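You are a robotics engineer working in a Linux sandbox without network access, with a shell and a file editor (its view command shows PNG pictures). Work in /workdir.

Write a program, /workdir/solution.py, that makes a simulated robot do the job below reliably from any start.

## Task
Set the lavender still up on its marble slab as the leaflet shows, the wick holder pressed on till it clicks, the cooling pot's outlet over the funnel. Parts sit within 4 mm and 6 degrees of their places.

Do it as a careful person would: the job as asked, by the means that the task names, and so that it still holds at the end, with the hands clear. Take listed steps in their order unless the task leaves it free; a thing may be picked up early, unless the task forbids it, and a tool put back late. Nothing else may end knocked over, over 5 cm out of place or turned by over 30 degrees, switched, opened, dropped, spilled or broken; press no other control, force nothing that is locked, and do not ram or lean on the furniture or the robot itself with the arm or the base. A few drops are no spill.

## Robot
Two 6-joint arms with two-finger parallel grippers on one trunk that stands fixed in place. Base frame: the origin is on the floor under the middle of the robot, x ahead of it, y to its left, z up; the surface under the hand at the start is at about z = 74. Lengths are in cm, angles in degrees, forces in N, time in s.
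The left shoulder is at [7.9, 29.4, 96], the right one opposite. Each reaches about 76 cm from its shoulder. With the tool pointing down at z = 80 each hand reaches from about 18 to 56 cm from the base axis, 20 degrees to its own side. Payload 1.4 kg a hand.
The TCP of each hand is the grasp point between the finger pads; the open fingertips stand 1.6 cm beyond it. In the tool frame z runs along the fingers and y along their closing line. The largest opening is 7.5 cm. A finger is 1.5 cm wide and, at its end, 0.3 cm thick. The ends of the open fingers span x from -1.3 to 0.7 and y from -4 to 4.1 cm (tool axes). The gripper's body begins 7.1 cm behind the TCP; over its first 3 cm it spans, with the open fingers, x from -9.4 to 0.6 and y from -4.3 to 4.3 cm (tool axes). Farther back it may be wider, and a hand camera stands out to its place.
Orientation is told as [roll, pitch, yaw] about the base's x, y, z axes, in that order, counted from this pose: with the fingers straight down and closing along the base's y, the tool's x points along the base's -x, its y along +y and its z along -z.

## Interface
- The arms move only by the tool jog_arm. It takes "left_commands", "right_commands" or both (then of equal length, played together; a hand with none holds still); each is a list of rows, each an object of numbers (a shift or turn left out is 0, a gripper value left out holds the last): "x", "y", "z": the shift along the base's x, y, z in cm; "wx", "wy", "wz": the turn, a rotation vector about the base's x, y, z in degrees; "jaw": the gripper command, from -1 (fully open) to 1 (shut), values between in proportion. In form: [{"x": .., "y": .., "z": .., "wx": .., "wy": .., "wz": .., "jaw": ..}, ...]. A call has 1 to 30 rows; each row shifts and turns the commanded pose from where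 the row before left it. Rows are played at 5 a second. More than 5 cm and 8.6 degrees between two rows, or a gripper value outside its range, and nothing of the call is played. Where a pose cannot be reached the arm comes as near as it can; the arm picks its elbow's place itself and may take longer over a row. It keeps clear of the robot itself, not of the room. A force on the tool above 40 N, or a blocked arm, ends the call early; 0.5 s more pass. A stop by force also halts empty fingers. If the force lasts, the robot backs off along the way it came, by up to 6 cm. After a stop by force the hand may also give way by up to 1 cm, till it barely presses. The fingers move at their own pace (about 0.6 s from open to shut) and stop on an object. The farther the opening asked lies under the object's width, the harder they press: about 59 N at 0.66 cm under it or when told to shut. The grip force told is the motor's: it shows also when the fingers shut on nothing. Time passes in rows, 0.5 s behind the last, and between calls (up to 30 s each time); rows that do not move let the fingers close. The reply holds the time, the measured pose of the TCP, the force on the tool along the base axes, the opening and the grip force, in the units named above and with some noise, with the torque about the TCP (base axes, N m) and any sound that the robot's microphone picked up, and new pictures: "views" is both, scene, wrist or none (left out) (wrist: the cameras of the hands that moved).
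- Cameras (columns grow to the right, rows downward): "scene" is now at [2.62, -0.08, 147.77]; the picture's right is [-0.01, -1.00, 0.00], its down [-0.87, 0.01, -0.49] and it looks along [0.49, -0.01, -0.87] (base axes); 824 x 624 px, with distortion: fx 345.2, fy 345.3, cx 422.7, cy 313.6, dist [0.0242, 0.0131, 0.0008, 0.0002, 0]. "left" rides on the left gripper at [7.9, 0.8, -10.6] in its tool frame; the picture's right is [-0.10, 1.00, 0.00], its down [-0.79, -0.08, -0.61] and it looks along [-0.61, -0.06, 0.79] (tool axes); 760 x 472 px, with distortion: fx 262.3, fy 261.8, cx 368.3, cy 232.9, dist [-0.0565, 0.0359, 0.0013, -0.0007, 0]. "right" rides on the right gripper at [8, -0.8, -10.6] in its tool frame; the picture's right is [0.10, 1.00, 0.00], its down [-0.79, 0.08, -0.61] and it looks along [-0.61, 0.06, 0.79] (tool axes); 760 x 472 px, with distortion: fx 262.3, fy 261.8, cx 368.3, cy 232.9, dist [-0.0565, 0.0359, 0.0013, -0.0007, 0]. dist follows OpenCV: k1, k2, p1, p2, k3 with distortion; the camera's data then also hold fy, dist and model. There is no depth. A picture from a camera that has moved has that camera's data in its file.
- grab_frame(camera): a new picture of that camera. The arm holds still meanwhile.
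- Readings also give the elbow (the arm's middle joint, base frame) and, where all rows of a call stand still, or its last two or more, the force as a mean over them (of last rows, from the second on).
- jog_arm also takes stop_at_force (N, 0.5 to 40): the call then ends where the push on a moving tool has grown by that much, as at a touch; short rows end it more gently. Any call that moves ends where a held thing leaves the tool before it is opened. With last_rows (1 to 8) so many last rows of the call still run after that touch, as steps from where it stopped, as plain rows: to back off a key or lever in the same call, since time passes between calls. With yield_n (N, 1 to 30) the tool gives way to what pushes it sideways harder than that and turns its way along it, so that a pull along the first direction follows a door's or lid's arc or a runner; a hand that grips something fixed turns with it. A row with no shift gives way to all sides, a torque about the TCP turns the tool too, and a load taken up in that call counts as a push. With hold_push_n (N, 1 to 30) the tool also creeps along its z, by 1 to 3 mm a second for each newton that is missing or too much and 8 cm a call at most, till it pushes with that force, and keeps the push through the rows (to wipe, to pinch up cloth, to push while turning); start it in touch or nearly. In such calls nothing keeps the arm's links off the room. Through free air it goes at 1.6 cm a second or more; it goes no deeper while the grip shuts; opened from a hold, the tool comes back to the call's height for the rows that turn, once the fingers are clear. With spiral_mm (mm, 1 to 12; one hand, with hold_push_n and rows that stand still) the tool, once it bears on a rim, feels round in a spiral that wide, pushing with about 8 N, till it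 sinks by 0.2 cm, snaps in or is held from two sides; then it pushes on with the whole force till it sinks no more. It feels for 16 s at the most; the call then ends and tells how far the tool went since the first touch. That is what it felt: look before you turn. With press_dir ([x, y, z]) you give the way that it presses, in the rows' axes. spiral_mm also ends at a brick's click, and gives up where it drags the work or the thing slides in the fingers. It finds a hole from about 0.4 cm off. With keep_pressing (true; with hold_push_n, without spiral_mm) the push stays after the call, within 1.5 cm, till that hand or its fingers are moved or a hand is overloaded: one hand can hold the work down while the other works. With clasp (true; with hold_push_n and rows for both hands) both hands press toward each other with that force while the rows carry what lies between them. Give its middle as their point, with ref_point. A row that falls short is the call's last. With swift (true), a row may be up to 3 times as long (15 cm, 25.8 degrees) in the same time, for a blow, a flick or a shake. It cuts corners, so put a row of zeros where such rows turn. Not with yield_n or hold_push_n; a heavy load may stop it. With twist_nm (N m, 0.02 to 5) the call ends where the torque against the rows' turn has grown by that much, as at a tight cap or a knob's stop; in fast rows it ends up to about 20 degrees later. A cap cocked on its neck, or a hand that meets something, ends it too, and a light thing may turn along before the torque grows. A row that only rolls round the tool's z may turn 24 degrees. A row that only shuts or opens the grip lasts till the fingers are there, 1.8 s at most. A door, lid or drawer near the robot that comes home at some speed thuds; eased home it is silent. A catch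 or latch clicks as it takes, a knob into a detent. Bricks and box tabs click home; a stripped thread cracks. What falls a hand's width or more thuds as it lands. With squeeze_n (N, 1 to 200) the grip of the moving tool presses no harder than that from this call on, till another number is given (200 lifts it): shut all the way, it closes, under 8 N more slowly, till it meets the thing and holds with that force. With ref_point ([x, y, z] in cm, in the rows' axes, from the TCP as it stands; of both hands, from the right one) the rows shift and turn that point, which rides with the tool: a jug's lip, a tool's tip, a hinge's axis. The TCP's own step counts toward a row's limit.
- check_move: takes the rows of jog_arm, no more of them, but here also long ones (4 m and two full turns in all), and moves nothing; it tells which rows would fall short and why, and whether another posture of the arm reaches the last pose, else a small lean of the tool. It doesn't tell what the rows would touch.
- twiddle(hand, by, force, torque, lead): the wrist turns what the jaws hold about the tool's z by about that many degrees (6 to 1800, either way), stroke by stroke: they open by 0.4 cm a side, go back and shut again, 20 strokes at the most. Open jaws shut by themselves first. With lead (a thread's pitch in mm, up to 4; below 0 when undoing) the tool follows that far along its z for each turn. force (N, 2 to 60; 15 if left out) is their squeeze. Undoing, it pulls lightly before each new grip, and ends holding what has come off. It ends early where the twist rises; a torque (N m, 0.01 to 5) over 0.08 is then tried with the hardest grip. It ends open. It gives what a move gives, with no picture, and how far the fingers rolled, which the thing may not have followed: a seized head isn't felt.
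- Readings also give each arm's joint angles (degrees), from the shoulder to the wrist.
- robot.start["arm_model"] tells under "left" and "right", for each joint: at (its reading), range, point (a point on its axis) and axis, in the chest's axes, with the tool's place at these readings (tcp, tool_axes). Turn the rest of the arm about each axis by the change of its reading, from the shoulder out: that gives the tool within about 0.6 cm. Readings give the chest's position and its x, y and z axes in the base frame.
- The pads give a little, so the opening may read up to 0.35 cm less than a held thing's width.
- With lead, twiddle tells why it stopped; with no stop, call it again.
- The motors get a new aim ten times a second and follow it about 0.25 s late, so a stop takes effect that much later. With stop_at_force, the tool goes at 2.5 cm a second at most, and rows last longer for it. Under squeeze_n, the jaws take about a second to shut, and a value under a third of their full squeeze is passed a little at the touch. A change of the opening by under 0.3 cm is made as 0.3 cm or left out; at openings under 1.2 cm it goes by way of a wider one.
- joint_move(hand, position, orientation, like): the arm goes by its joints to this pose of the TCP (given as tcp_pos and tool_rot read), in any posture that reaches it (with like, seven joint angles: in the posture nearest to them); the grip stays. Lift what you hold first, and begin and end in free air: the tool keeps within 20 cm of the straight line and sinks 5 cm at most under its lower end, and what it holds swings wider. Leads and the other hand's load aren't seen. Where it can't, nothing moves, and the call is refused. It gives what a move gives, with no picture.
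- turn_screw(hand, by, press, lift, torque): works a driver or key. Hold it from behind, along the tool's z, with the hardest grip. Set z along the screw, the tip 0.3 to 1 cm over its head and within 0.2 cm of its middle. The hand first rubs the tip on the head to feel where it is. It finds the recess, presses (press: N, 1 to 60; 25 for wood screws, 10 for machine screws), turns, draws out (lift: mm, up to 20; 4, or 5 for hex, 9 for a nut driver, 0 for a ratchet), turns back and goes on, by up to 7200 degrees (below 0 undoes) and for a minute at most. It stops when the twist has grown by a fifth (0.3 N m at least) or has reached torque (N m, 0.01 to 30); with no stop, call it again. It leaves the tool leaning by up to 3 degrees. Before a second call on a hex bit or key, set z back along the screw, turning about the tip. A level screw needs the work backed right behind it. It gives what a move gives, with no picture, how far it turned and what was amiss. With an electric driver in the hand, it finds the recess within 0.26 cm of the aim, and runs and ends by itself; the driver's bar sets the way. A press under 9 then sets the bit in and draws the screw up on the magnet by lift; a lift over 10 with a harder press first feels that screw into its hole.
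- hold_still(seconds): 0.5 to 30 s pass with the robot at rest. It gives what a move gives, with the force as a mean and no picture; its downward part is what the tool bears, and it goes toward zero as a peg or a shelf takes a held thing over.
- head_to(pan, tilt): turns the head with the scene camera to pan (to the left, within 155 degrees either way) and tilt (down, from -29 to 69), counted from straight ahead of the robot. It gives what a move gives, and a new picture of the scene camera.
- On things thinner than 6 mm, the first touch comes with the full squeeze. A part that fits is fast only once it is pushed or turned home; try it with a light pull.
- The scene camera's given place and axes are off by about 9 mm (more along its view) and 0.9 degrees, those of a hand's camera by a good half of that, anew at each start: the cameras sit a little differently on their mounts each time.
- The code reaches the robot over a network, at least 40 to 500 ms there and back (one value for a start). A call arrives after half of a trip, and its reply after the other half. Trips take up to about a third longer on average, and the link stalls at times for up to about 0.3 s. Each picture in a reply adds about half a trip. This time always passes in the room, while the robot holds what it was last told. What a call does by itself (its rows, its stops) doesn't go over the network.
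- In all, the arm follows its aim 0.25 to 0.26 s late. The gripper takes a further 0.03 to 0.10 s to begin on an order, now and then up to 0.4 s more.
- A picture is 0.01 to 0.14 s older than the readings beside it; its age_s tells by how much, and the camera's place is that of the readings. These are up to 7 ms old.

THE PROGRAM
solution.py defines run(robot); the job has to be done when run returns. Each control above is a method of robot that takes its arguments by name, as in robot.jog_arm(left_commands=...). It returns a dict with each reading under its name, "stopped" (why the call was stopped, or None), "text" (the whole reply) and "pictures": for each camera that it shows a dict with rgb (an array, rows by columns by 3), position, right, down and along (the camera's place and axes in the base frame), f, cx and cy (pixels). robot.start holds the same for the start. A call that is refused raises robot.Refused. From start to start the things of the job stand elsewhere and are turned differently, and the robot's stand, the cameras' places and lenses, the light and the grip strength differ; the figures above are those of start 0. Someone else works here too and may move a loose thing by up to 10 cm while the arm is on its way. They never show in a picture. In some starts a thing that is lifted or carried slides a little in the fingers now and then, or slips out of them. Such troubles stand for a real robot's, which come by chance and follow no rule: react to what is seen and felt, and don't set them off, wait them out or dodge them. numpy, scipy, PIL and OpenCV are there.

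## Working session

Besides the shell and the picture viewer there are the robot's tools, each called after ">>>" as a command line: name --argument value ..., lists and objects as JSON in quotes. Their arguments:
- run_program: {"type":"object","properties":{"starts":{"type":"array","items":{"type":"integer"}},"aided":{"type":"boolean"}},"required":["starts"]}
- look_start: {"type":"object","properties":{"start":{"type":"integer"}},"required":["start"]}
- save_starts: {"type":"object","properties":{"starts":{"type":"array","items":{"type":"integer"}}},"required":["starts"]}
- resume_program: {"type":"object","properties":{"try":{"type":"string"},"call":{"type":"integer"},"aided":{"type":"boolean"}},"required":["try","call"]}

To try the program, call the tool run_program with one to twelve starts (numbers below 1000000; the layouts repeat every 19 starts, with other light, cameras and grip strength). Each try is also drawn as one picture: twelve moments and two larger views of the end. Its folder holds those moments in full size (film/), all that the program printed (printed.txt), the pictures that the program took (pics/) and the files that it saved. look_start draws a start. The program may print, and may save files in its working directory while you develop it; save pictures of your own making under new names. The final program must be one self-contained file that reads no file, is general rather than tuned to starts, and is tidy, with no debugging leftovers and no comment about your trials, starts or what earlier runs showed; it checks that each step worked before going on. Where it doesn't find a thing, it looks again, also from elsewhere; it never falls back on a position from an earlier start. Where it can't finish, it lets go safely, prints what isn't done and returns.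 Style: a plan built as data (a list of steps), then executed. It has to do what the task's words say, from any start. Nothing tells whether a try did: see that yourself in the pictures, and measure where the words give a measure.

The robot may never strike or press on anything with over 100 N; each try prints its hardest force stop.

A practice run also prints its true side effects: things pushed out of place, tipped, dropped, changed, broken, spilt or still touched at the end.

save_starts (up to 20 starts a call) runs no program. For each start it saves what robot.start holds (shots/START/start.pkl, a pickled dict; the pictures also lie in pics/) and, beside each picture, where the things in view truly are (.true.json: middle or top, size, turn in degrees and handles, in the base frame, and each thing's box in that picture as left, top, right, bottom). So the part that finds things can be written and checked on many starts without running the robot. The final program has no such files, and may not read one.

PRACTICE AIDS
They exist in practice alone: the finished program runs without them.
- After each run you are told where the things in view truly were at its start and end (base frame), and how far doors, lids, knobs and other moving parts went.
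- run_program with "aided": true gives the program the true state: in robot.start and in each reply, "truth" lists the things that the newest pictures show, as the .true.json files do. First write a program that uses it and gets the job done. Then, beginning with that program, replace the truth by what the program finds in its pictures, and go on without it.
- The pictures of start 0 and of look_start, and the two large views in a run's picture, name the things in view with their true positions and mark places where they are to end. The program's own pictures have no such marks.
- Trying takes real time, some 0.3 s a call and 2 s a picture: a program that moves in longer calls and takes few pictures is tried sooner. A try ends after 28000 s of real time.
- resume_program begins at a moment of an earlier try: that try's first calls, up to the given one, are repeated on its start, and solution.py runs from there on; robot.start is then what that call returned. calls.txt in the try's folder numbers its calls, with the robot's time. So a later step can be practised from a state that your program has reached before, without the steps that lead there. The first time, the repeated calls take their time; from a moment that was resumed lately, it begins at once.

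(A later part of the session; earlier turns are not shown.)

```bash
cd /workdir/dev; cat src/40_sight.py src/42_fit.py src/45_find.py
```

```text
# ----------------------------------------------------------------------------------- pictures

DIRECTIONS = 8
CLEAR_EDGE = 0.035
REACH = 60
MARGINS = ((0, 0), (REACH, REACH), (REACH, REACH))
PAINTS = ["table", "white", "grey", "black", "blue", "purple", "wood", "copper", "brass", "walnut"]


class View:
    """One picture, with its lens and the pose of its camera (x right, y down, z along)."""

    def __init__(self, picture):
        self.rgb, self.dist = picture["rgb"], np.array(picture["dist"], float)
        self.focal = np.array([picture["f"], picture["fy"]])
        self.centre = np.array([picture["cx"], picture["cy"]])
        axes = np.array([picture["right"], picture["down"], picture["along"]]).T
        self.eye = pose(picture["position"], Rotation.from_matrix(axes).as_matrix())
        self.tones = cv2.GaussianBlur(np.sqrt(self.rgb.astype(np.float32) / 255 + 0.02), (0, 0), 0.7)
        self.free = np.pad(np.ones(np.subtract(self.rgb.shape[:2], 6), np.uint8), 3)

    def pixels(self, points):
        seen = local(self.eye, points)
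        x, y = np.moveaxis(seen[..., :2] / np.maximum(seen[..., 2:], 0.5), -1, 0)
        k1, k2, p1, p2, _ = self.dist
        r = np.minimum(x * x + y * y, 6)
        gain = 1 + k1 * r + k2 * r * r + 2 * p1 * y + 2 * p2 * x
        return np.stack([x * gain + p2 * r, y * gain + p1 * r], -1) * self.focal + self.centre

    def rays(self, pixels):
        plane = (np.reshape(pixels, (-1, 1, 2)) - self.centre) / self.focal
        plane = cv2.undistortPointsIter(plane, np.eye(3), self.dist, None, None, (3, 30, 1e-8))[:, 0]
        return unit(np.c_[plane, np.ones(len(plane))]) @ self.eye[:3, :3].T

    def meeting(self, pixels, height):
        """Where the rays through pixels meet a level plane."""
        rays = self.rays(pixels)
        return self.eye[:3, 3] + rays * ((height - self.eye[2, 3]) / np.minimum(rays[:, 2], -1e-3))[:, None]

    def sample(self, image, pixels):
        if not len(pixels):
            return np.zeros(pixels.shape[:-1] + image.shape[2:])
        values = cv2.remap(image, pixels.reshape(len(pixels), -1, 2).astype(np.float32), None, cv2.INTER_LINEAR)
        return values.reshape(pixels.shape[:-1] + image.shape[2:])

    def shows(self, points):
        inside = self.sample(self.free, self.pixels(points)) > 0
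        return inside & (local(self.eye, points)[:, 2] > 3)

    def mask_fingers(self, tool, opening):
        outline = np.vstack([FINGER, (0.6, 3.4, -6.3), (0.6, 3.4, -8), (-4.8, 0, -8)]) + [0, opening / 2, 0]
        covered = np.zeros_like(self.free)
        for side in (1, -1):
            cv2.fillPoly(covered, [np.round(self.pixels(apply(tool, outline * [1, side, 1]))).astype(np.int32)], 1)
        covered[335:] = 1
        self.free[cv2.dilate(covered, np.ones((9, 9), np.uint8)) > 0] = 0

    def mask_spheres(self, centres, radii):
        depths = local(self.eye, centres)[:, 2]
        ahead = depths > np.maximum(0.4 * norm(centres - self.eye[:3, 3]), 5)
        for pixel, radius in zip(self.pixels(centres[ahead]), ((1.2 * radii + 2) * self.focal[0] / depths)[ahead]):
            cv2.circle(self.free, tuple(int(p) for p in pixel), int(radius), 0, -1)

    def peaks(self, pixels, normals, reach):
        """Offsets and strengths of the edges that cross the lines along the normals."""
        steps = np.arange(-2 * reach - 3, 2 * reach + 4) / 2
        lines = pixels[:, None] + steps[:, None] * normals[:, None]
        beside = 1.2 * normals[:, None, ::-1] * [1, -1]
        tones = sum(self.sample(self.tones, lines + k * beside) for k in (-1, 0, 1)) / 3
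        slope = norm(tones[:, 2:] - tones[:, :-2])
        left, middle, right = slope[:, :-2], slope[:, 1:-1], slope[:, 2:]
        peak = (middle > left) & (middle >= right) & (self.sample(self.free, lines[:, 2:-2]) > 0)
        return steps[2:-2] + peak * (left - right) / np.minimum(left - 2 * middle + right, -1e-9) / 4, middle * peak

    @cached_property
    def ridges(self):
        """For each of several directions, where edges run across it, less the clutter about."""
        dx, dy = (cv2.Sobel(self.tones, -1, *order, scale=0.25) for order in ((1, 0), (0, 1)))
        xx, xy, yy = (cv2.transform(a * b, np.ones((1, 3))) for a, b in ((dx, dx), (dx, dy), (dy, dy)))
        layers = []
        for angle in np.arange(DIRECTIONS) * np.pi / DIRECTIONS:
            cos, sin = float(np.cos(angle)), float(np.sin(angle))
            across = np.maximum(cos * cos * xx + 2 * cos * sin * xy + sin * sin * yy, 0)
            ridge = np.minimum(np.sqrt(across) * (across / (xx + yy + 1e-6)) ** 2 / 0.07, 1) * self.free
            layers.append(cv2.GaussianBlur(ridge, (0, 0), 0.9) - 0.7 * cv2.blur(ridge, (13, 13)))
        return np.pad(layers, MARGINS)

    @cached_property
    def paints(self):
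        """For each paint, how much each pixel looks like it, judged against the table top."""
        logs = np.log(cv2.GaussianBlur(self.rgb.astype(np.float32), (0, 0), 0.7) + 8)
        spots = np.array(list(product(range(28, 75, 2), range(-46, 47, 2), [TABLE])))
        spots = spots[self.shows(spots)]
        samples = self.sample(logs, self.pixels(spots)) if len(spots) else logs[::20, ::20].reshape(-1, 3)
        warmth = samples[:, 0] - samples[:, 2]
        red, green, blue = cv2.split(logs - np.median(samples[warmth <= np.percentile(warmth, 70)], axis=0))
        warm, leaf, light = red - blue, green - (red + blue) / 2, (red + green + blue) / 3
        metal, yellow = ramp(warm, 0.5, 1.1), leaf / np.maximum(warm, 0.5)
        pale = ramp(warm, 0.06, 0.22) * ramp(warm, 0.7, 0.5)
        looks = {"table": ramp(abs(warm), 0.25, 0.12) * ramp(abs(leaf), 0.12, 0.06) * ramp(light, -0.9, -0.6),
                 "white": pale * ramp(light, -0.25, 0.15),
                 "grey": pale * ramp(light, -0.7, -0.4) * ramp(light, 0.55, 0.3),
                 "black": ramp(light, -0.6, -1.0) * ramp(abs(warm), 0.7, 0.45),
                 "blue": ramp(warm, -0.3, -0.65),
                 "purple": ramp(leaf, -0.12, -0.3) * ramp(warm, 0.6, 0.3),
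                 "wood": ramp(warm, 0.42, 0.6) * ramp(warm, 1.3, 1.0) * ramp(light, -0.6, -0.2),
                 "copper": metal * ramp(yellow, 0.28, 0.17),
                 "brass": metal * ramp(yellow, 0.1, 0.2),
                 "walnut": metal * ramp(abs(yellow - 0.13), 0.16, 0.07) * ramp(light, -0.2, -0.5)}
        return np.pad([looks[paint] * self.free for paint in PAINTS], MARGINS)

    def paint(self, name):
        return self.paints[PAINTS.index(name), REACH:-REACH, REACH:-REACH]


def first(row):
    return row[0]


def ramp(values, zero, one):
    return np.clip((values - zero) / (one - zero), 0, 1)


def slide(stack, layers, pixels, weights, reach):
    """The weighted sum of a stack's layers at pixels, for every shift of them up to reach."""
    windows = sliding_window_view(stack, (2 * reach + 1,) * 2, axis=(1, 2))
    last = np.subtract(windows.shape[2:0:-1], 1)
    columns, rows = np.clip(np.round(pixels).astype(int) + REACH - reach, 0, last).T
    return np.tensordot(weights.astype(np.float32), windows[layers, rows, columns], 1)


def summits(score, count):
    """The shifts at the highest local peaks of a score, with their heights."""
    rows, columns = np.nonzero(score == cv2.dilate(score, np.ones((3, 3), np.uint8)))
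    best = np.argsort(-score[rows, columns])[:count]
    return np.c_[columns, rows][best] - len(score) // 2, score[rows, columns][best]


def paint_score(view, part, frame, reach, others=()):
    """How well the colours inside and around a part's outline suit it, for every shift."""
    eye, corners = view.eye[:3, 3], view.pixels(apply(frame, part.skin))
    low, size = corners.min(0), np.ptp(corners, axis=0)
    step = np.sqrt(size.prod()) / 20 + 0.1
    grid = np.stack(np.meshgrid(*[np.arange(a - 4 * step, a + b + 4 * step, step) for a, b in zip(low, size)]), -1)
    pixels = grid.reshape(-1, 2)
    rays, distance = view.rays(pixels), norm(apply(frame, part.middle)[0] - eye)
    usable = view.sample(view.free, pixels) > 0
    for other, place in others:
        usable &= ~other.hides(local(place, eye + rays * distance), local(place, eye))
    paints = np.full(len(pixels), "", object)
    for shape in part.shapes:
        place = frame @ shape.frame
        paints[shape.hides(local(place, eye + rays * (distance + part.radius)), local(place, eye))] = shape.paint
    covered = (paints != "").astype(np.uint8).reshape(grid.shape[:2])
    around = usable & (cv2.dilate(covered, np.ones((7, 7), np.uint8)) > cv2.dilate(covered, None)).ravel()
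    paints[around] = part.paint
    inside = usable & np.isin(paints, PAINTS) & ~around
    weights = (inside / max(inside.sum(), 1) - around / max(around.sum(), 1))[inside | around]
    layers = np.array([PAINTS.index(paint) for paint in paints[inside | around]], int)
    return slide(view.paints, layers, pixels[inside | around], weights, reach)


class Outline:
    """The edges of a part that a view ought to show."""

    def __init__(self, view, part, frame, others=()):
        self.eye = local(frame, view.eye[:3, 3])
        self.gap = np.clip(4 * norm(self.eye - part.middle) / view.focal[0], part.radius / 45, 0.8)
        rows = part.edges(self.eye, self.gap)
        points = apply(frame, rows[:, :3])
        keep = view.shows(points)
        for other, place in others:
            sight = unit(view.eye[:3, 3] - points)
            near = keep & (norm(np.cross(apply(place, other.middle) - points, sight)) < other.radius)
            if near.any():
                keep[near] = ~other.hides(local(place, points[near]), local(place, view.eye[:3, 3]))
        self.view, self.part, self.rows, self.weights = view, part, rows[keep], rows[keep, 6]
        self.share = self.weights.sum() / (rows[:, 6].sum() + 1e-9)
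        self.enough = self.weights.sum() > (8 if self.share > 0.3 else 30)

    def middle(self, frame):
        return apply(frame, np.average(self.rows[:, :3], 0, self.weights))[0]

    def drawn(self, frame):
        """Pixels, their normals, and how far the body's motions move them along these."""
        points = apply(frame, self.rows[:, :3])
        pixels = self.view.pixels(points)
        slopes = (self.view.pixels(points[:, None] + 1e-3 * np.eye(3)) - pixels[:, None]) * 1e3
        along = unit(np.einsum("na,nab->nb", self.rows[:, 3:6] @ frame[:3, :3].T, slopes))
        normals = along[:, ::-1] * [1, -1]
        pull = np.einsum("nab,nb->na", slopes, normals)
        return pixels, normals, np.c_[pull, np.cross(points - frame[:3, 3], pull)]

    def overlap(self, frame, reach):
        """How well the outline lies on the picture's edges, for every shift up to reach."""
        pixels, normals, _ = self.drawn(frame)
        layers = np.round(heading(normals) / 180 * DIRECTIONS).astype(int) % DIRECTIONS
        return slide(self.view.ridges, layers, pixels, self.weights / self.weights.sum(), reach)


def nearest_edges(offsets, strengths, expected, width):
    merit = np.minimum(strengths, 2 * CLEAR_EDGE) * np.exp(-0.5 * ((offsets - expected[:, None]) / width) ** 2)
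    best = np.arange(len(merit)), merit.argmax(1)
    return offsets[best], np.minimum(strengths[best] / CLEAR_EDGE, 1) ** 2


def settle(outline, frame, expected, stiffness, widths):
    """Pulls an outline onto the edges near it, against springs toward the expected pose."""
    for width in widths:
        pixels, normals, jacobian = outline.drawn(frame)
        offsets, strengths = outline.view.peaks(pixels, normals, int(2 * width + 2))
        step, strain = np.zeros(6), motion_between(expected, frame)
        for _ in range(4):
            found, clear = nearest_edges(offsets, strengths, jacobian @ step, width)
            trust = outline.weights * clear / (1 + ((found - jacobian @ step) / (0.6 * width)) ** 2) ** 2
            information = (jacobian.T * trust) @ jacobian / width ** 2
            pull = (jacobian.T * trust) @ found / width ** 2
            step = np.linalg.solve(information + stiffness, pull - stiffness @ strain)
        frame = nudged(frame, step)
    return frame, information, trust.sum() / outline.weights.sum()



@dataclass
class Fit:
    """A pose that suits a picture, with what the picture alone says about it."""
    frame: np.ndarray
    information: np.ndarray
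    pull: np.ndarray
    quality: float
    surprise: float
    outline: Outline

    @property
    def merit(self):
        return self.quality - 0.006 * self.surprise

    def evidence(self, expected):
        """Information matrix and vector about the expected pose, capped for the shapes' flaws."""
        view, middle = self.outline.view, self.outline.middle(self.frame)
        sight = middle - view.eye[:3, 3]
        pixels = self.outline.drawn(self.frame)[0]
        flaw = (0.3 / (norm(pixels.std(0)) + 1) + 0.002) * max(0.5 / self.quality, 1) ** 2 * self.outline.part.gloss
        floor = block_diag(np.eye(3) * (0.2 * norm(sight) / view.focal[0] + 0.01) ** 2
                           + np.outer(sight, sight) * flaw ** 2, np.eye(3) * (1.5 * flaw) ** 2)
        lever = carried(self.frame[:3, 3] - middle)
        cap = np.linalg.inv(np.eye(6) + self.information @ lever @ floor @ lever.T)
        return cap @ self.information, cap @ (self.information @ motion_between(expected, self.frame) + self.pull)


def guesses(outline, part, expected, spread, others):
    """Poses within the spread at which an outline roughly meets the picture, and by how many pixels."""
    view, middle = outline.view, outline.middle(expected)
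    jacobian = outline.drawn(expected)[2]
    metric = (jacobian.T * outline.weights) @ jacobian / outline.weights.sum()
    blur = np.sqrt(np.trace(metric @ spread))
    if blur < 1.2:
        return [expected], blur
    shifting = (view.pixels(middle + 1e-3 * np.eye(3)) - view.pixels(middle)).T * 1e3 @ carried(middle - expected[:3, 3])[:3]
    shift_spread = shifting @ spread @ shifting.T + 0.3 * np.eye(2)
    gain = spread @ shifting.T @ np.linalg.inv(shift_spread)
    root = np.linalg.cholesky(spread - gain @ shifting @ spread + 1e-10 * np.eye(6))
    sizes, modes = np.linalg.eigh(root.T @ metric @ root)
    reach = int(min(3.5 * np.sqrt(shift_spread.diagonal().max()) + 2, REACH))
    shifts = np.stack(np.meshgrid(*[np.arange(-reach, reach + 1)] * 2), -1)
    base = -0.006 * np.sum(shifts @ np.linalg.inv(shift_spread) * shifts, axis=-1)
    if blur > 2.5 and part.paint:
        base += 0.6 * paint_score(view, part, expected, reach, others)

    def tried(amounts):
        frame = nudged(expected, root @ amounts)
        score = (outline.overlap(frame, reach) + base - 0.006 * amounts @ amounts).astype(np.float32)
        return [(height, nudged(frame, gain @ shift), amounts) for shift, height in zip(*summits(score, 2))]

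    found = tried(np.zeros(6))
    for mode in modes.T[:-4:-1]:
        count = int(min(np.percentile(abs(jacobian @ root @ mode), 95) * 1.2, 8))
        best = max(found, key=first)[2]
        found += [each for k in range(-count, count + 1) if k for each in tried(best + 3 * k / count * mode)]
    found.sort(key=first, reverse=True)
    return [frame for height, frame, _ in found[:4] if height > found[0][0] - 0.12], np.sqrt(sizes[:-1].sum() + 1)


def fit(view, part, expected, spread, others=()):
    """The best fit of a part to a view, or None where too little of it would show.

    The spread is widened, so that the fit says what the picture shows rather than what was expected.
    """
    outline = Outline(view, part, expected, others)
    if not outline.enough:
        return None
    spread = 2.5 * spread + np.diag(np.repeat([0.06, 0.004], 3) ** 2)
    stiffness, fits = np.linalg.inv(spread), []
    starts, blur = guesses(outline, part, expected, spread, others)
    for frame in starts:
        if blur > 1.2:
            frame = settle(outline, frame, expected, stiffness, [w for w in (8, 5, 3, 2) if w < 1 + blur])[0]
        again = outline if frame is expected else Outline(view, part, frame, others)
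        if again.enough:
            frame, information, quality = settle(again, frame, expected, stiffness, (1.5, 1, 1))
            strain = motion_between(expected, frame)
            fits.append(Fit(frame, information, stiffness @ strain, quality, strain @ stiffness @ strain, again))
    return max(fits, key=lambda each: each.merit, default=None)


class Fingers:
    """The outline of the open fingers, which shows how a camera sits on its hand."""
    paint, middle, radius, gloss = None, np.zeros(3), 5.0, 1.0

    @staticmethod
    def edges(eye, gap):
        rows = []
        for side, (start, end) in product((1, -1), zip(FINGER, FINGER[1:])):
            count = max(3, int(norm(end - start) / gap))
            points = start + (np.arange(count)[:, None] + 0.5) / count * (end - start) + (0, WIDEST / 2, 0)
            rows.append(np.c_[points, np.tile(np.r_[unit(end - start), 1], (count, 1))] * (1, side, 1, 1, side, 1, 1))
        return np.vstack(rows)


# ------------------------------------------------------------------- finding parts on the table

LARGE = ("slab", "leaflet", "pipe rest")
LIKELY = 0.95
# What tells the yaw of a nearly round part: a line along its spout or post, and the gap to the free space beside it.
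FINS = {"pot": (np.linspace((3.9, 0, 1.88), (7.0, 0, 1.72), 12), 0.85),
        "trivet": (np.linspace((2.85, 2.85, 1.3), (2.85, 2.85, 4.5), 12), 1.3)}


def table_spots(view):
    """A grid of points on as much of the table top as the view shows."""
    top = view.paint("table") > 0.5
    top = cv2.morphologyEx(top.astype(np.uint8), cv2.MORPH_OPEN, np.ones((7, 7), np.uint8))
    spots = np.array(list(product(np.arange(20, 92, 0.7), np.arange(-64, 64, 0.7), [TABLE])))
    spots = spots[view.shows(spots)]
    pieces = cv2.connectedComponents(cv2.dilate(top, np.ones((11, 11), np.uint8)))[1] * top
    middle = view.sample(pieces.astype(np.float32), np.round(view.pixels(spots[abs(spots[:, 1]) < 35])))
    if not middle.any():
        return spots[:0]
    piece = np.bincount(middle[middle > 0].astype(int)).argmax()
    cv2.fillConvexPoly(top, cv2.convexHull(cv2.findNonZero((pieces == piece).astype(np.uint8))), 2)
    return spots[view.sample(top, view.pixels(spots)) == 2]


def likeness(view, part, frame, reach):
    """The best score of a part near a pose on the table, and the pose that has it."""
    outline = Outline(view, part, frame)
    if outline.share < 0.35:
        return 0.0, frame
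    score = outline.overlap(frame, reach) * min(1, outline.share + 0.3) + paint_score(view, part, frame, reach)
    (shift,), (height,) = summits(score, 1)
    mark = apply(frame, part.mark)
    return height, pose(view.meeting(view.pixels(mark) + shift, mark[0, 2])[0] - mark[0]) @ frame


def candidates(view, spots, part, rest, yaws):
    """Likely poses of a part that rests on the table in a given way, with their scores."""
    if not len(spots):
        return []
    spacing = np.clip(0.55 * part.radius, 2, 10)
    scale = view.focal[0] / np.median(norm(spots - view.eye[:3, 3]))
    paint = cv2.GaussianBlur(view.paint(part.paint), (0, 0), 0.25 * min(part.radius, 15) * scale + 0.5)
    amounts = view.sample(paint, view.pixels(spots + apply(rest, part.mark)))
    seeds = []
    while amounts.max() > 0.2 and len(seeds) < 30:
        seeds.append(spots[amounts.argmax()])
        amounts[norm(spots - seeds[-1]) < 1.5 * spacing] = 0

    def best(frame, turns, reach):
        mark = apply(frame, part.mark)[0]
        turned = standing(mark, np.array(turns, float)) @ pose(-mark) @ frame
        return max((likeness(view, part, each, reach) for each in turned), key=first)

    reach = min(int(0.9 * spacing * scale), REACH)
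    found = sorted((best(pose(seed) @ rest, yaws, reach) for seed in seeds), key=first)[-8:]
    if len(yaws) > 1:
        found = [best(frame, (-8, -4, 0, 4, 8), reach // 2 + 1) for _, frame in found]
    return [best(frame, (-4, -2, 0, 2, 4) if len(yaws) > 1 else (0,), reach // 2 + 1) for _, frame in found]


def ways_to_rest(name, fallen):
    """The poses in which a part may rest on the table, each with the yaws to try."""
    part = KIT[name]
    if name == "leaflet":
        yield part.resting(), range(-120, -59, 12)
    else:
        yield part.resting(), range(0, part.period or 1, 20 if name in LARGE else part.period // 3 or 1)
    if fallen and part.topples:
        yield part.resting(part.topples), range(0, 360, 24)


def turned_right(view, name, frame):
    """A part's pose turned to where its spout or posts stand out from the table, and how plainly."""
    part, (line, gap), eye = KIT[name], FINS[name], view.eye[:3, 3]
    frames = frame @ standing((0, 0, 0), np.arange(0, 360, 2.0))
    points = apply(frames, line)
    across = gap * unit(np.cross(points[:, -1:] - points[:, :1], points - eye))
    on, left, right = (view.sample(view.paint("table"), view.pixels(points + k * across)) for k in (0, 1, -1))
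    points = points.reshape(-1, 3)
    seen = view.shows(points) & ~part.shapes[0].hides(local(frame, points), local(frame, eye))
    score = (((left + right) / 4 + np.minimum(left, right) / 2 - on - 0.15) * seen.reshape(on.shape)).mean(1)
    score = gaussian_filter1d(score.reshape(-1, part.period // 2).mean(0), 1.5, mode="wrap")
    return frames[score.argmax()], score.max()


def on_its_rest(view, rest):
    """The pose of the pipe, which can turn about the post of its rest."""
    frames = rest @ standing(PIPE_AT_REST.seat, np.array(PIPE_TURNS, float))
    scores = [likeness(view, KIT["pipe"], frame, 3)[0] for frame in frames]
    return frames[np.argmax(scores + 0.3 * np.equal(PIPE_TURNS, 0))]


def survey(view, names, known, fallen):
    """The poses of the named parts on the table in a view, clear of the known things.

    The large things are found first. The small parts then share the likely places out.
    Those that have `fallen` may also lie on their sides; it holds a bonus for these poses.
    """
    spots, found = table_spots(view), {}
    eye = view.eye[:3, 3]

    def free(points):
        keep = np.ones(len(points), bool)
        for name, frame in {**known, **found}.items():
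            keep &= ~KIT[name].hides(local(frame, points), local(frame, eye))
            keep &= KIT[name].distance(local(frame, points * LEVEL + (TABLE + 0.7) * UP)) > 0.5
        return keep

    def share_out(group):
        places, scores, frames = [], np.zeros((len(group), 16 * len(group))), {}
        open_spots = spots[free(spots + UP)]
        for row, name in enumerate(group):
            for rest, yaws in ways_to_rest(name, name in fallen):
                for score, frame in candidates(view, open_spots, KIT[name], rest, yaws):
                    mark = apply(frame, KIT[name].mark)
                    column = next((k for k, at in enumerate(places) if norm((at - mark)[0, :2]) < 2.8), len(places))
                    places += [mark] * (column == len(places))
                    merit = score + (fallen[name] if lean(frame) > 1 else 0)
                    if score > LIKELY * (0.6 if name == "leaflet" else 1) and merit > scores[row, column] and free(mark)[0]:
                        scores[row, column], frames[row, column] = merit, frame
        found.update({group[row]: frames[row, column] for row, column in zip(*linear_sum_assignment(-scores))
                      if (row, column) in frames})

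    for name in LARGE:
        if name in names:
            share_out([name])
    if "pipe" in names and "pipe rest" in {**known, **found}:
        found["pipe"] = on_its_rest(view, {**known, **found}["pipe rest"])
    share_out([name for name in names if name not in (*LARGE, "pipe")])
    for name in found.keys() & FINS.keys():
        found[name] = turned_right(view, name, found[name])[0]
    return found
```

```bash
cd /workdir/dev; cat src/50_belief.py src/55_scene.py
```

```text
# ------------------------------------------------------------------------------------- belief

def spreads(shift, turn):
    """A covariance from deviations in cm and degrees, each given for all three axes or for each."""
    return np.diag(np.r_[np.broadcast_to(shift, 3), np.radians(np.broadcast_to(turn, 3))] ** 2)


# An arm's errors: joint offsets, flex under its weight, backlash, base shift, and the slack that is left.
OFFSETS, FLEX, BACKLASH, BASE, SLACK = slice(0, 6), slice(6, 12), slice(12, 18), slice(18, 21), slice(21, 27)
SLACK_SPREAD = spreads(0.15, 0.3)
ARM_SPREAD = block_diag(np.diag(np.r_[[2.2] * 6, 0.01, 0.15, 0.15, 0.4, 0.4, 0.4, [0.12] * 6, 0.2, 0.2, 0.3] ** 2),
                        SLACK_SPREAD)


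class Belief:
    """A Kalman filter over the errors of both arms and the poses of cameras and things.

    A camera or thing either stands in the room or rides with a hand; its pose and its errors
    are then kept in that hand's tool frame.
    """

    def __init__(self):
        self.covariance, self.slots = np.zeros((0, 0)), {}
        self.errors, self.postures, self.frames, self.carriers = {}, {}, {}, {}
        for hand in SIDES:
            self.errors[hand] = np.zeros(len(ARM_SPREAD))
            self.postures[hand] = STRAIGHT_AHEAD, np.zeros(6)
            self.open(hand, ARM_SPREAD)
            self.put(hand + " camera", MOUNTS[hand], spreads((0.35, 0.35, 0.45), 0.35), hand)

    def open(self, name, spread):
        """Starts the errors of something afresh."""
        if name not in self.slots:
            self.slots[name] = slice(len(self.covariance), len(self.covariance) + len(spread))
            self.covariance = np.pad(self.covariance, (0, len(spread)))
        slot = self.slots[name]
        self.covariance[slot], self.covariance[:, slot] = 0, 0
        self.covariance[slot, slot] = spread

    def put(self, name, frame, spread, carrier=None):
        self.frames[name], self.carriers[name] = frame, carrier
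        self.open(name, spread)

    def doubt(self, name, spread):
        self.covariance[self.slots[name], self.slots[name]] += spread

    def moved(self, hand, joints, sense):
        """Takes a new reading of an arm; its slack is forgotten as the posture changes."""
        kept = np.exp(-norm(joints - self.postures[hand][0]) / 25)
        self.postures[hand] = joints, sense
        slot = np.arange(len(self.covariance))[self.slots[hand]][SLACK]
        self.errors[hand][SLACK] *= kept
        self.covariance[slot] *= kept
        self.covariance[:, slot] *= kept
        self.covariance[np.ix_(slot, slot)] += (1 - kept ** 2) * SLACK_SPREAD

    def bias(self, hand, joints):
        """By how much the joints truly stand off their readings."""
        errors = self.errors[hand]
        return errors[OFFSETS] + errors[FLEX] * LINKAGES[hand].weight_moments(joints)

    def tool(self, hand, joints):
        """The true pose of a tool at these readings."""
        errors, sense = self.errors[hand], self.postures[hand][1]
        tool = LINKAGES[hand].tool(joints + self.bias(hand, joints) + errors[BACKLASH] * sense)
        return nudged(tool, errors[SLACK] + np.r_[errors[BASE], 0, 0, 0])

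    def posture(self, hand, tool):
        """The readings at which a tool truly has this pose; NaN where there are none."""
        linkage = LINKAGES[hand]
        joints = linkage.solve(tool) - self.bias(hand, self.postures[hand][0])
        for _ in range(3):
            if np.isfinite(joints).all():
                joints = joints + np.linalg.solve(linkage.jacobian(joints + self.bias(hand, joints), tool[:3, 3]),
                                                  motion_between(self.tool(hand, joints), tool))
        return joints

    def locate(self, name):
        """The pose of something in the room, and how it depends on the filter's errors."""
        slopes = np.zeros((6, len(self.covariance)))
        if name in SIDES:
            (joints, sense), linkage = self.postures[name], LINKAGES[name]
            tool = self.tool(name, joints)
            turning = linkage.jacobian(joints + self.bias(name, joints), tool[:3, 3])
            slopes[:, self.slots[name]] = np.c_[turning, turning * linkage.weight_moments(joints), turning * sense,
                                                np.eye(6, 3), np.eye(6)]
            return tool, slopes
        base = np.eye(4)
        if self.carriers[name]:
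            base, slopes = self.locate(self.carriers[name])
            slopes = carried(base[:3, :3] @ self.frames[name][:3, 3]) @ slopes
        slopes[:, self.slots[name]] = block_diag(base[:3, :3], base[:3, :3])
        return base @ self.frames[name], slopes

    def frame(self, name):
        return self.locate(name)[0]

    def against(self, name, other):
        """The pose of something, and how the errors move it as seen from something else."""
        (frame, slopes), (base, base_slopes) = self.locate(name), self.locate(other)
        return frame, slopes - carried(frame[:3, 3] - base[:3, 3]) @ base_slopes

    def hand_over(self, name, carrier):
        """Lets a thing ride with a hand from now on, or stand in the room."""
        frame, slopes = self.against(name, carrier) if carrier else self.locate(name)
        back = np.linalg.inv(self.frame(carrier)) if carrier else np.eye(4)
        change = np.eye(len(self.covariance))
        change[self.slots[name]] = block_diag(back[:3, :3], back[:3, :3]) @ slopes
        self.covariance = change @ self.covariance @ change.T
        self.frames[name], self.carriers[name] = back @ frame, carrier

    def learn(self, slopes, information, vector):
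        """Takes in evidence, in information form, about the quantities slopes @ errors."""
        shared = self.covariance @ slopes.T
        gain = shared @ np.linalg.inv(np.eye(len(slopes)) + information @ slopes @ shared)
        self.covariance -= gain @ information @ shared.T
        self.covariance = (self.covariance + self.covariance.T) / 2
        correction = gain @ vector
        for name, slot in self.slots.items():
            if name in SIDES:
                self.errors[name] += correction[slot]
            else:
                self.frames[name] = nudged(self.frames[name], correction[slot])

    def tie(self, name, other, frame, spread):
        """Takes in that a thing has this pose and is fixed to another, within a spread."""
        now, slopes = self.against(name, other) if other else self.locate(name)
        information = np.linalg.inv(spread)
        self.learn(slopes, information, information @ motion_between(now, frame))


class Scene(Belief):
    """The belief, fed with pictures."""

    def __init__(self):
        super().__init__()
        self.openings = dict.fromkeys(SIDES, WIDEST)
        self.things, self.unsure = [], {}

    @property
    def missing(self):
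        return [name for name in KIT if name not in self.things]

    def placed(self, *left_out):
        """The known things with their poses, as obstacles or as what blocks a view."""
        return [(KIT[name], self.frame(name)) for name in self.things if name not in left_out]

    def arm_spheres(self, hand):
        joints = self.postures[hand][0]
        return LINKAGES[hand].spheres(joints + self.bias(hand, joints), self.openings[hand])

    def view(self, camera, picture):
        """A picture with its camera's likely pose, and with the robot's own body masked."""
        view = View(picture)
        view.eye = self.frame(camera)
        for hand in SIDES:
            if camera == hand + " camera":
                view.mask_fingers(self.frame(hand), self.openings[hand])
            else:
                view.mask_spheres(*self.arm_spheres(hand))
        return view

    def take(self, found, name, camera):
        frame, slopes = self.against(name, camera)
        self.learn(slopes, *found.evidence(frame))

    def see_fingers(self, hand, picture):
        camera, view = hand + " camera", View(picture)
        view.eye = self.frame(camera)
        view.tones = np.minimum(view.tones, np.percentile(view.tones[380:470, 300:440], 60) + 0.14)
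        tool, slopes = self.against(hand, camera)
        found = fit(view, Fingers, tool, slopes @ self.covariance @ slopes.T)
        if found and found.quality > 0.4:
            self.take(found, hand, camera)
        return found

    def add(self, name, frame):
        """Notes a part that was found on the table."""
        turn = (3, 3, 8) if lean(frame) > 1 else (0.1, 0.1, 4 if KIT[name].period else 0.1)
        self.put(name, frame, spreads((1.5, 1.5, 0.03 * turn[0] + 0.03), turn))
        self.things.append(name)
        if name in FINS:
            self.unsure[name] = 0.0

    def lose(self, name):
        """Forgets a thing that is no longer where it was."""
        self.carriers[name] = None
        self.unsure.pop(name, None)
        self.things = [other for other in self.things if other != name]

    def slip(self, name, sink, shift, swing, tilt, twist):
        """The spread of a held part that may sink, shift, swing about the closing line, tilt, and twist about the upright."""
        spread, up = spreads(shift, (tilt, swing, tilt)), self.frame(self.carriers[name])[2, :3]
        spread[:3, :3] += sink ** 2 * np.outer(up, up)
        spread[3:, 3:] += np.radians(twist) ** 2 * np.outer(up, up)
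        lever = carried(self.frames[name][:3, 3] - PAD)
        return lever @ spread @ lever.T

    def gripped(self, name, hand, grip):
        """Notes that the fingers have closed on a part, which they may have turned to suit their pads."""
        self.hand_over(name, hand)
        self.unsure.pop(name, None)
        tilt = 2.0 if grip.beside else 0.8
        self.doubt(name, self.slip(name, 0, (0.1, 0.2, 0.1), tilt, tilt, 6 * bool(KIT[name].period)))

    def seated(self, step, goal):
        """Notes that a part was let go in its seat, where it rights itself."""
        self.hand_over(step.part, None)
        off = abs(self.frame(step.part) - goal)[:3, 3]
        self.doubt(step.part, spreads(off + (0.1, 0.1, 0.15), (2, 2, 3 * bool(KIT[step.part].period))))
        yaw, play = heading((goal if step.also else self.frame(step.part))[:3, 0]), 0.15 if step.onto else 5
        self.tie(step.part, step.onto, standing(goal[:3, 3], yaw), spreads((play, play, 0.05), (0.5, 0.5, 0.7 if step.also else 10)))

    def try_fit(self, view, camera, name, doubt=np.zeros((6, 6))):
        """Fits one thing to a view; `doubt` widens the spread of its pose for this fit."""
        view.eye = self.frame(camera)
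        frame, slopes = self.against(name, camera)
        own = slopes[:, self.slots[name]]
        spread = slopes @ self.covariance @ slopes.T + own @ doubt @ own.T
        return fit(view, KIT[name], frame, spread, self.placed(name))

    def presence(self, name, found):
        """How plainly a thing shows where it was fitted, by its edges and its colours."""
        return found.quality + 0.4 * paint_score(found.outline.view, KIT[name], found.frame, 2, self.placed(name)).max()

    def check_yaws(self, view):
        """Turns nearly round parts to the yaw that the plainest view so far has shown."""
        for name, plainest in list(self.unsure.items()):
            frame, plain = turned_right(view, name, self.frame(name))
            turn = wrapped(heading(frame[:3, 0]) - heading(self.frame(name)[:3, 0]), KIT[name].period)
            if plain > plainest + 0.02 and abs(turn) > 10:
                self.frames[name] = frame
                self.doubt(name, spreads(0, (0, 0, 5)))
            self.unsure[name] = max(plain, plainest)
            if plain > 0.25:
                del self.unsure[name]

    def see(self, view, camera, main=None, mishap=None):
        """Fits all things in a view, the plainest first and the `main` one last, and returns their fits.

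        A mishap may have upset the main thing within that spread; this is believed only if it fits far better.
        """
        fits = {}
        sizes = {name: KIT[name].radius / norm(apply(self.frame(name), KIT[name].middle)[0] - view.eye[:3, 3])
                 for name in self.things if name != "leaflet" or camera == "head"}
        for name in sorted(sizes, key=lambda name: (name == main, -sizes[name])):
            if sizes[name] * view.focal[0] < 7 and camera != "head":
                continue
            found = self.try_fit(view, camera, name)
            if found and name == main and mishap is not None:
                upset = self.try_fit(view, camera, name, mishap)
                if upset and upset.quality > max((1.2 if KIT[name].period else 1.6) * found.quality, 0.25):
                    self.doubt(name, mishap)
                    found = upset
            if found:
                fits[name] = found
                if found.quality > (0.22 if name == main else 0.3) and found.surprise < 30:
                    self.take(found, name, camera)
        view.eye = self.frame(camera)
        self.check_yaws(view)
        return fits
```

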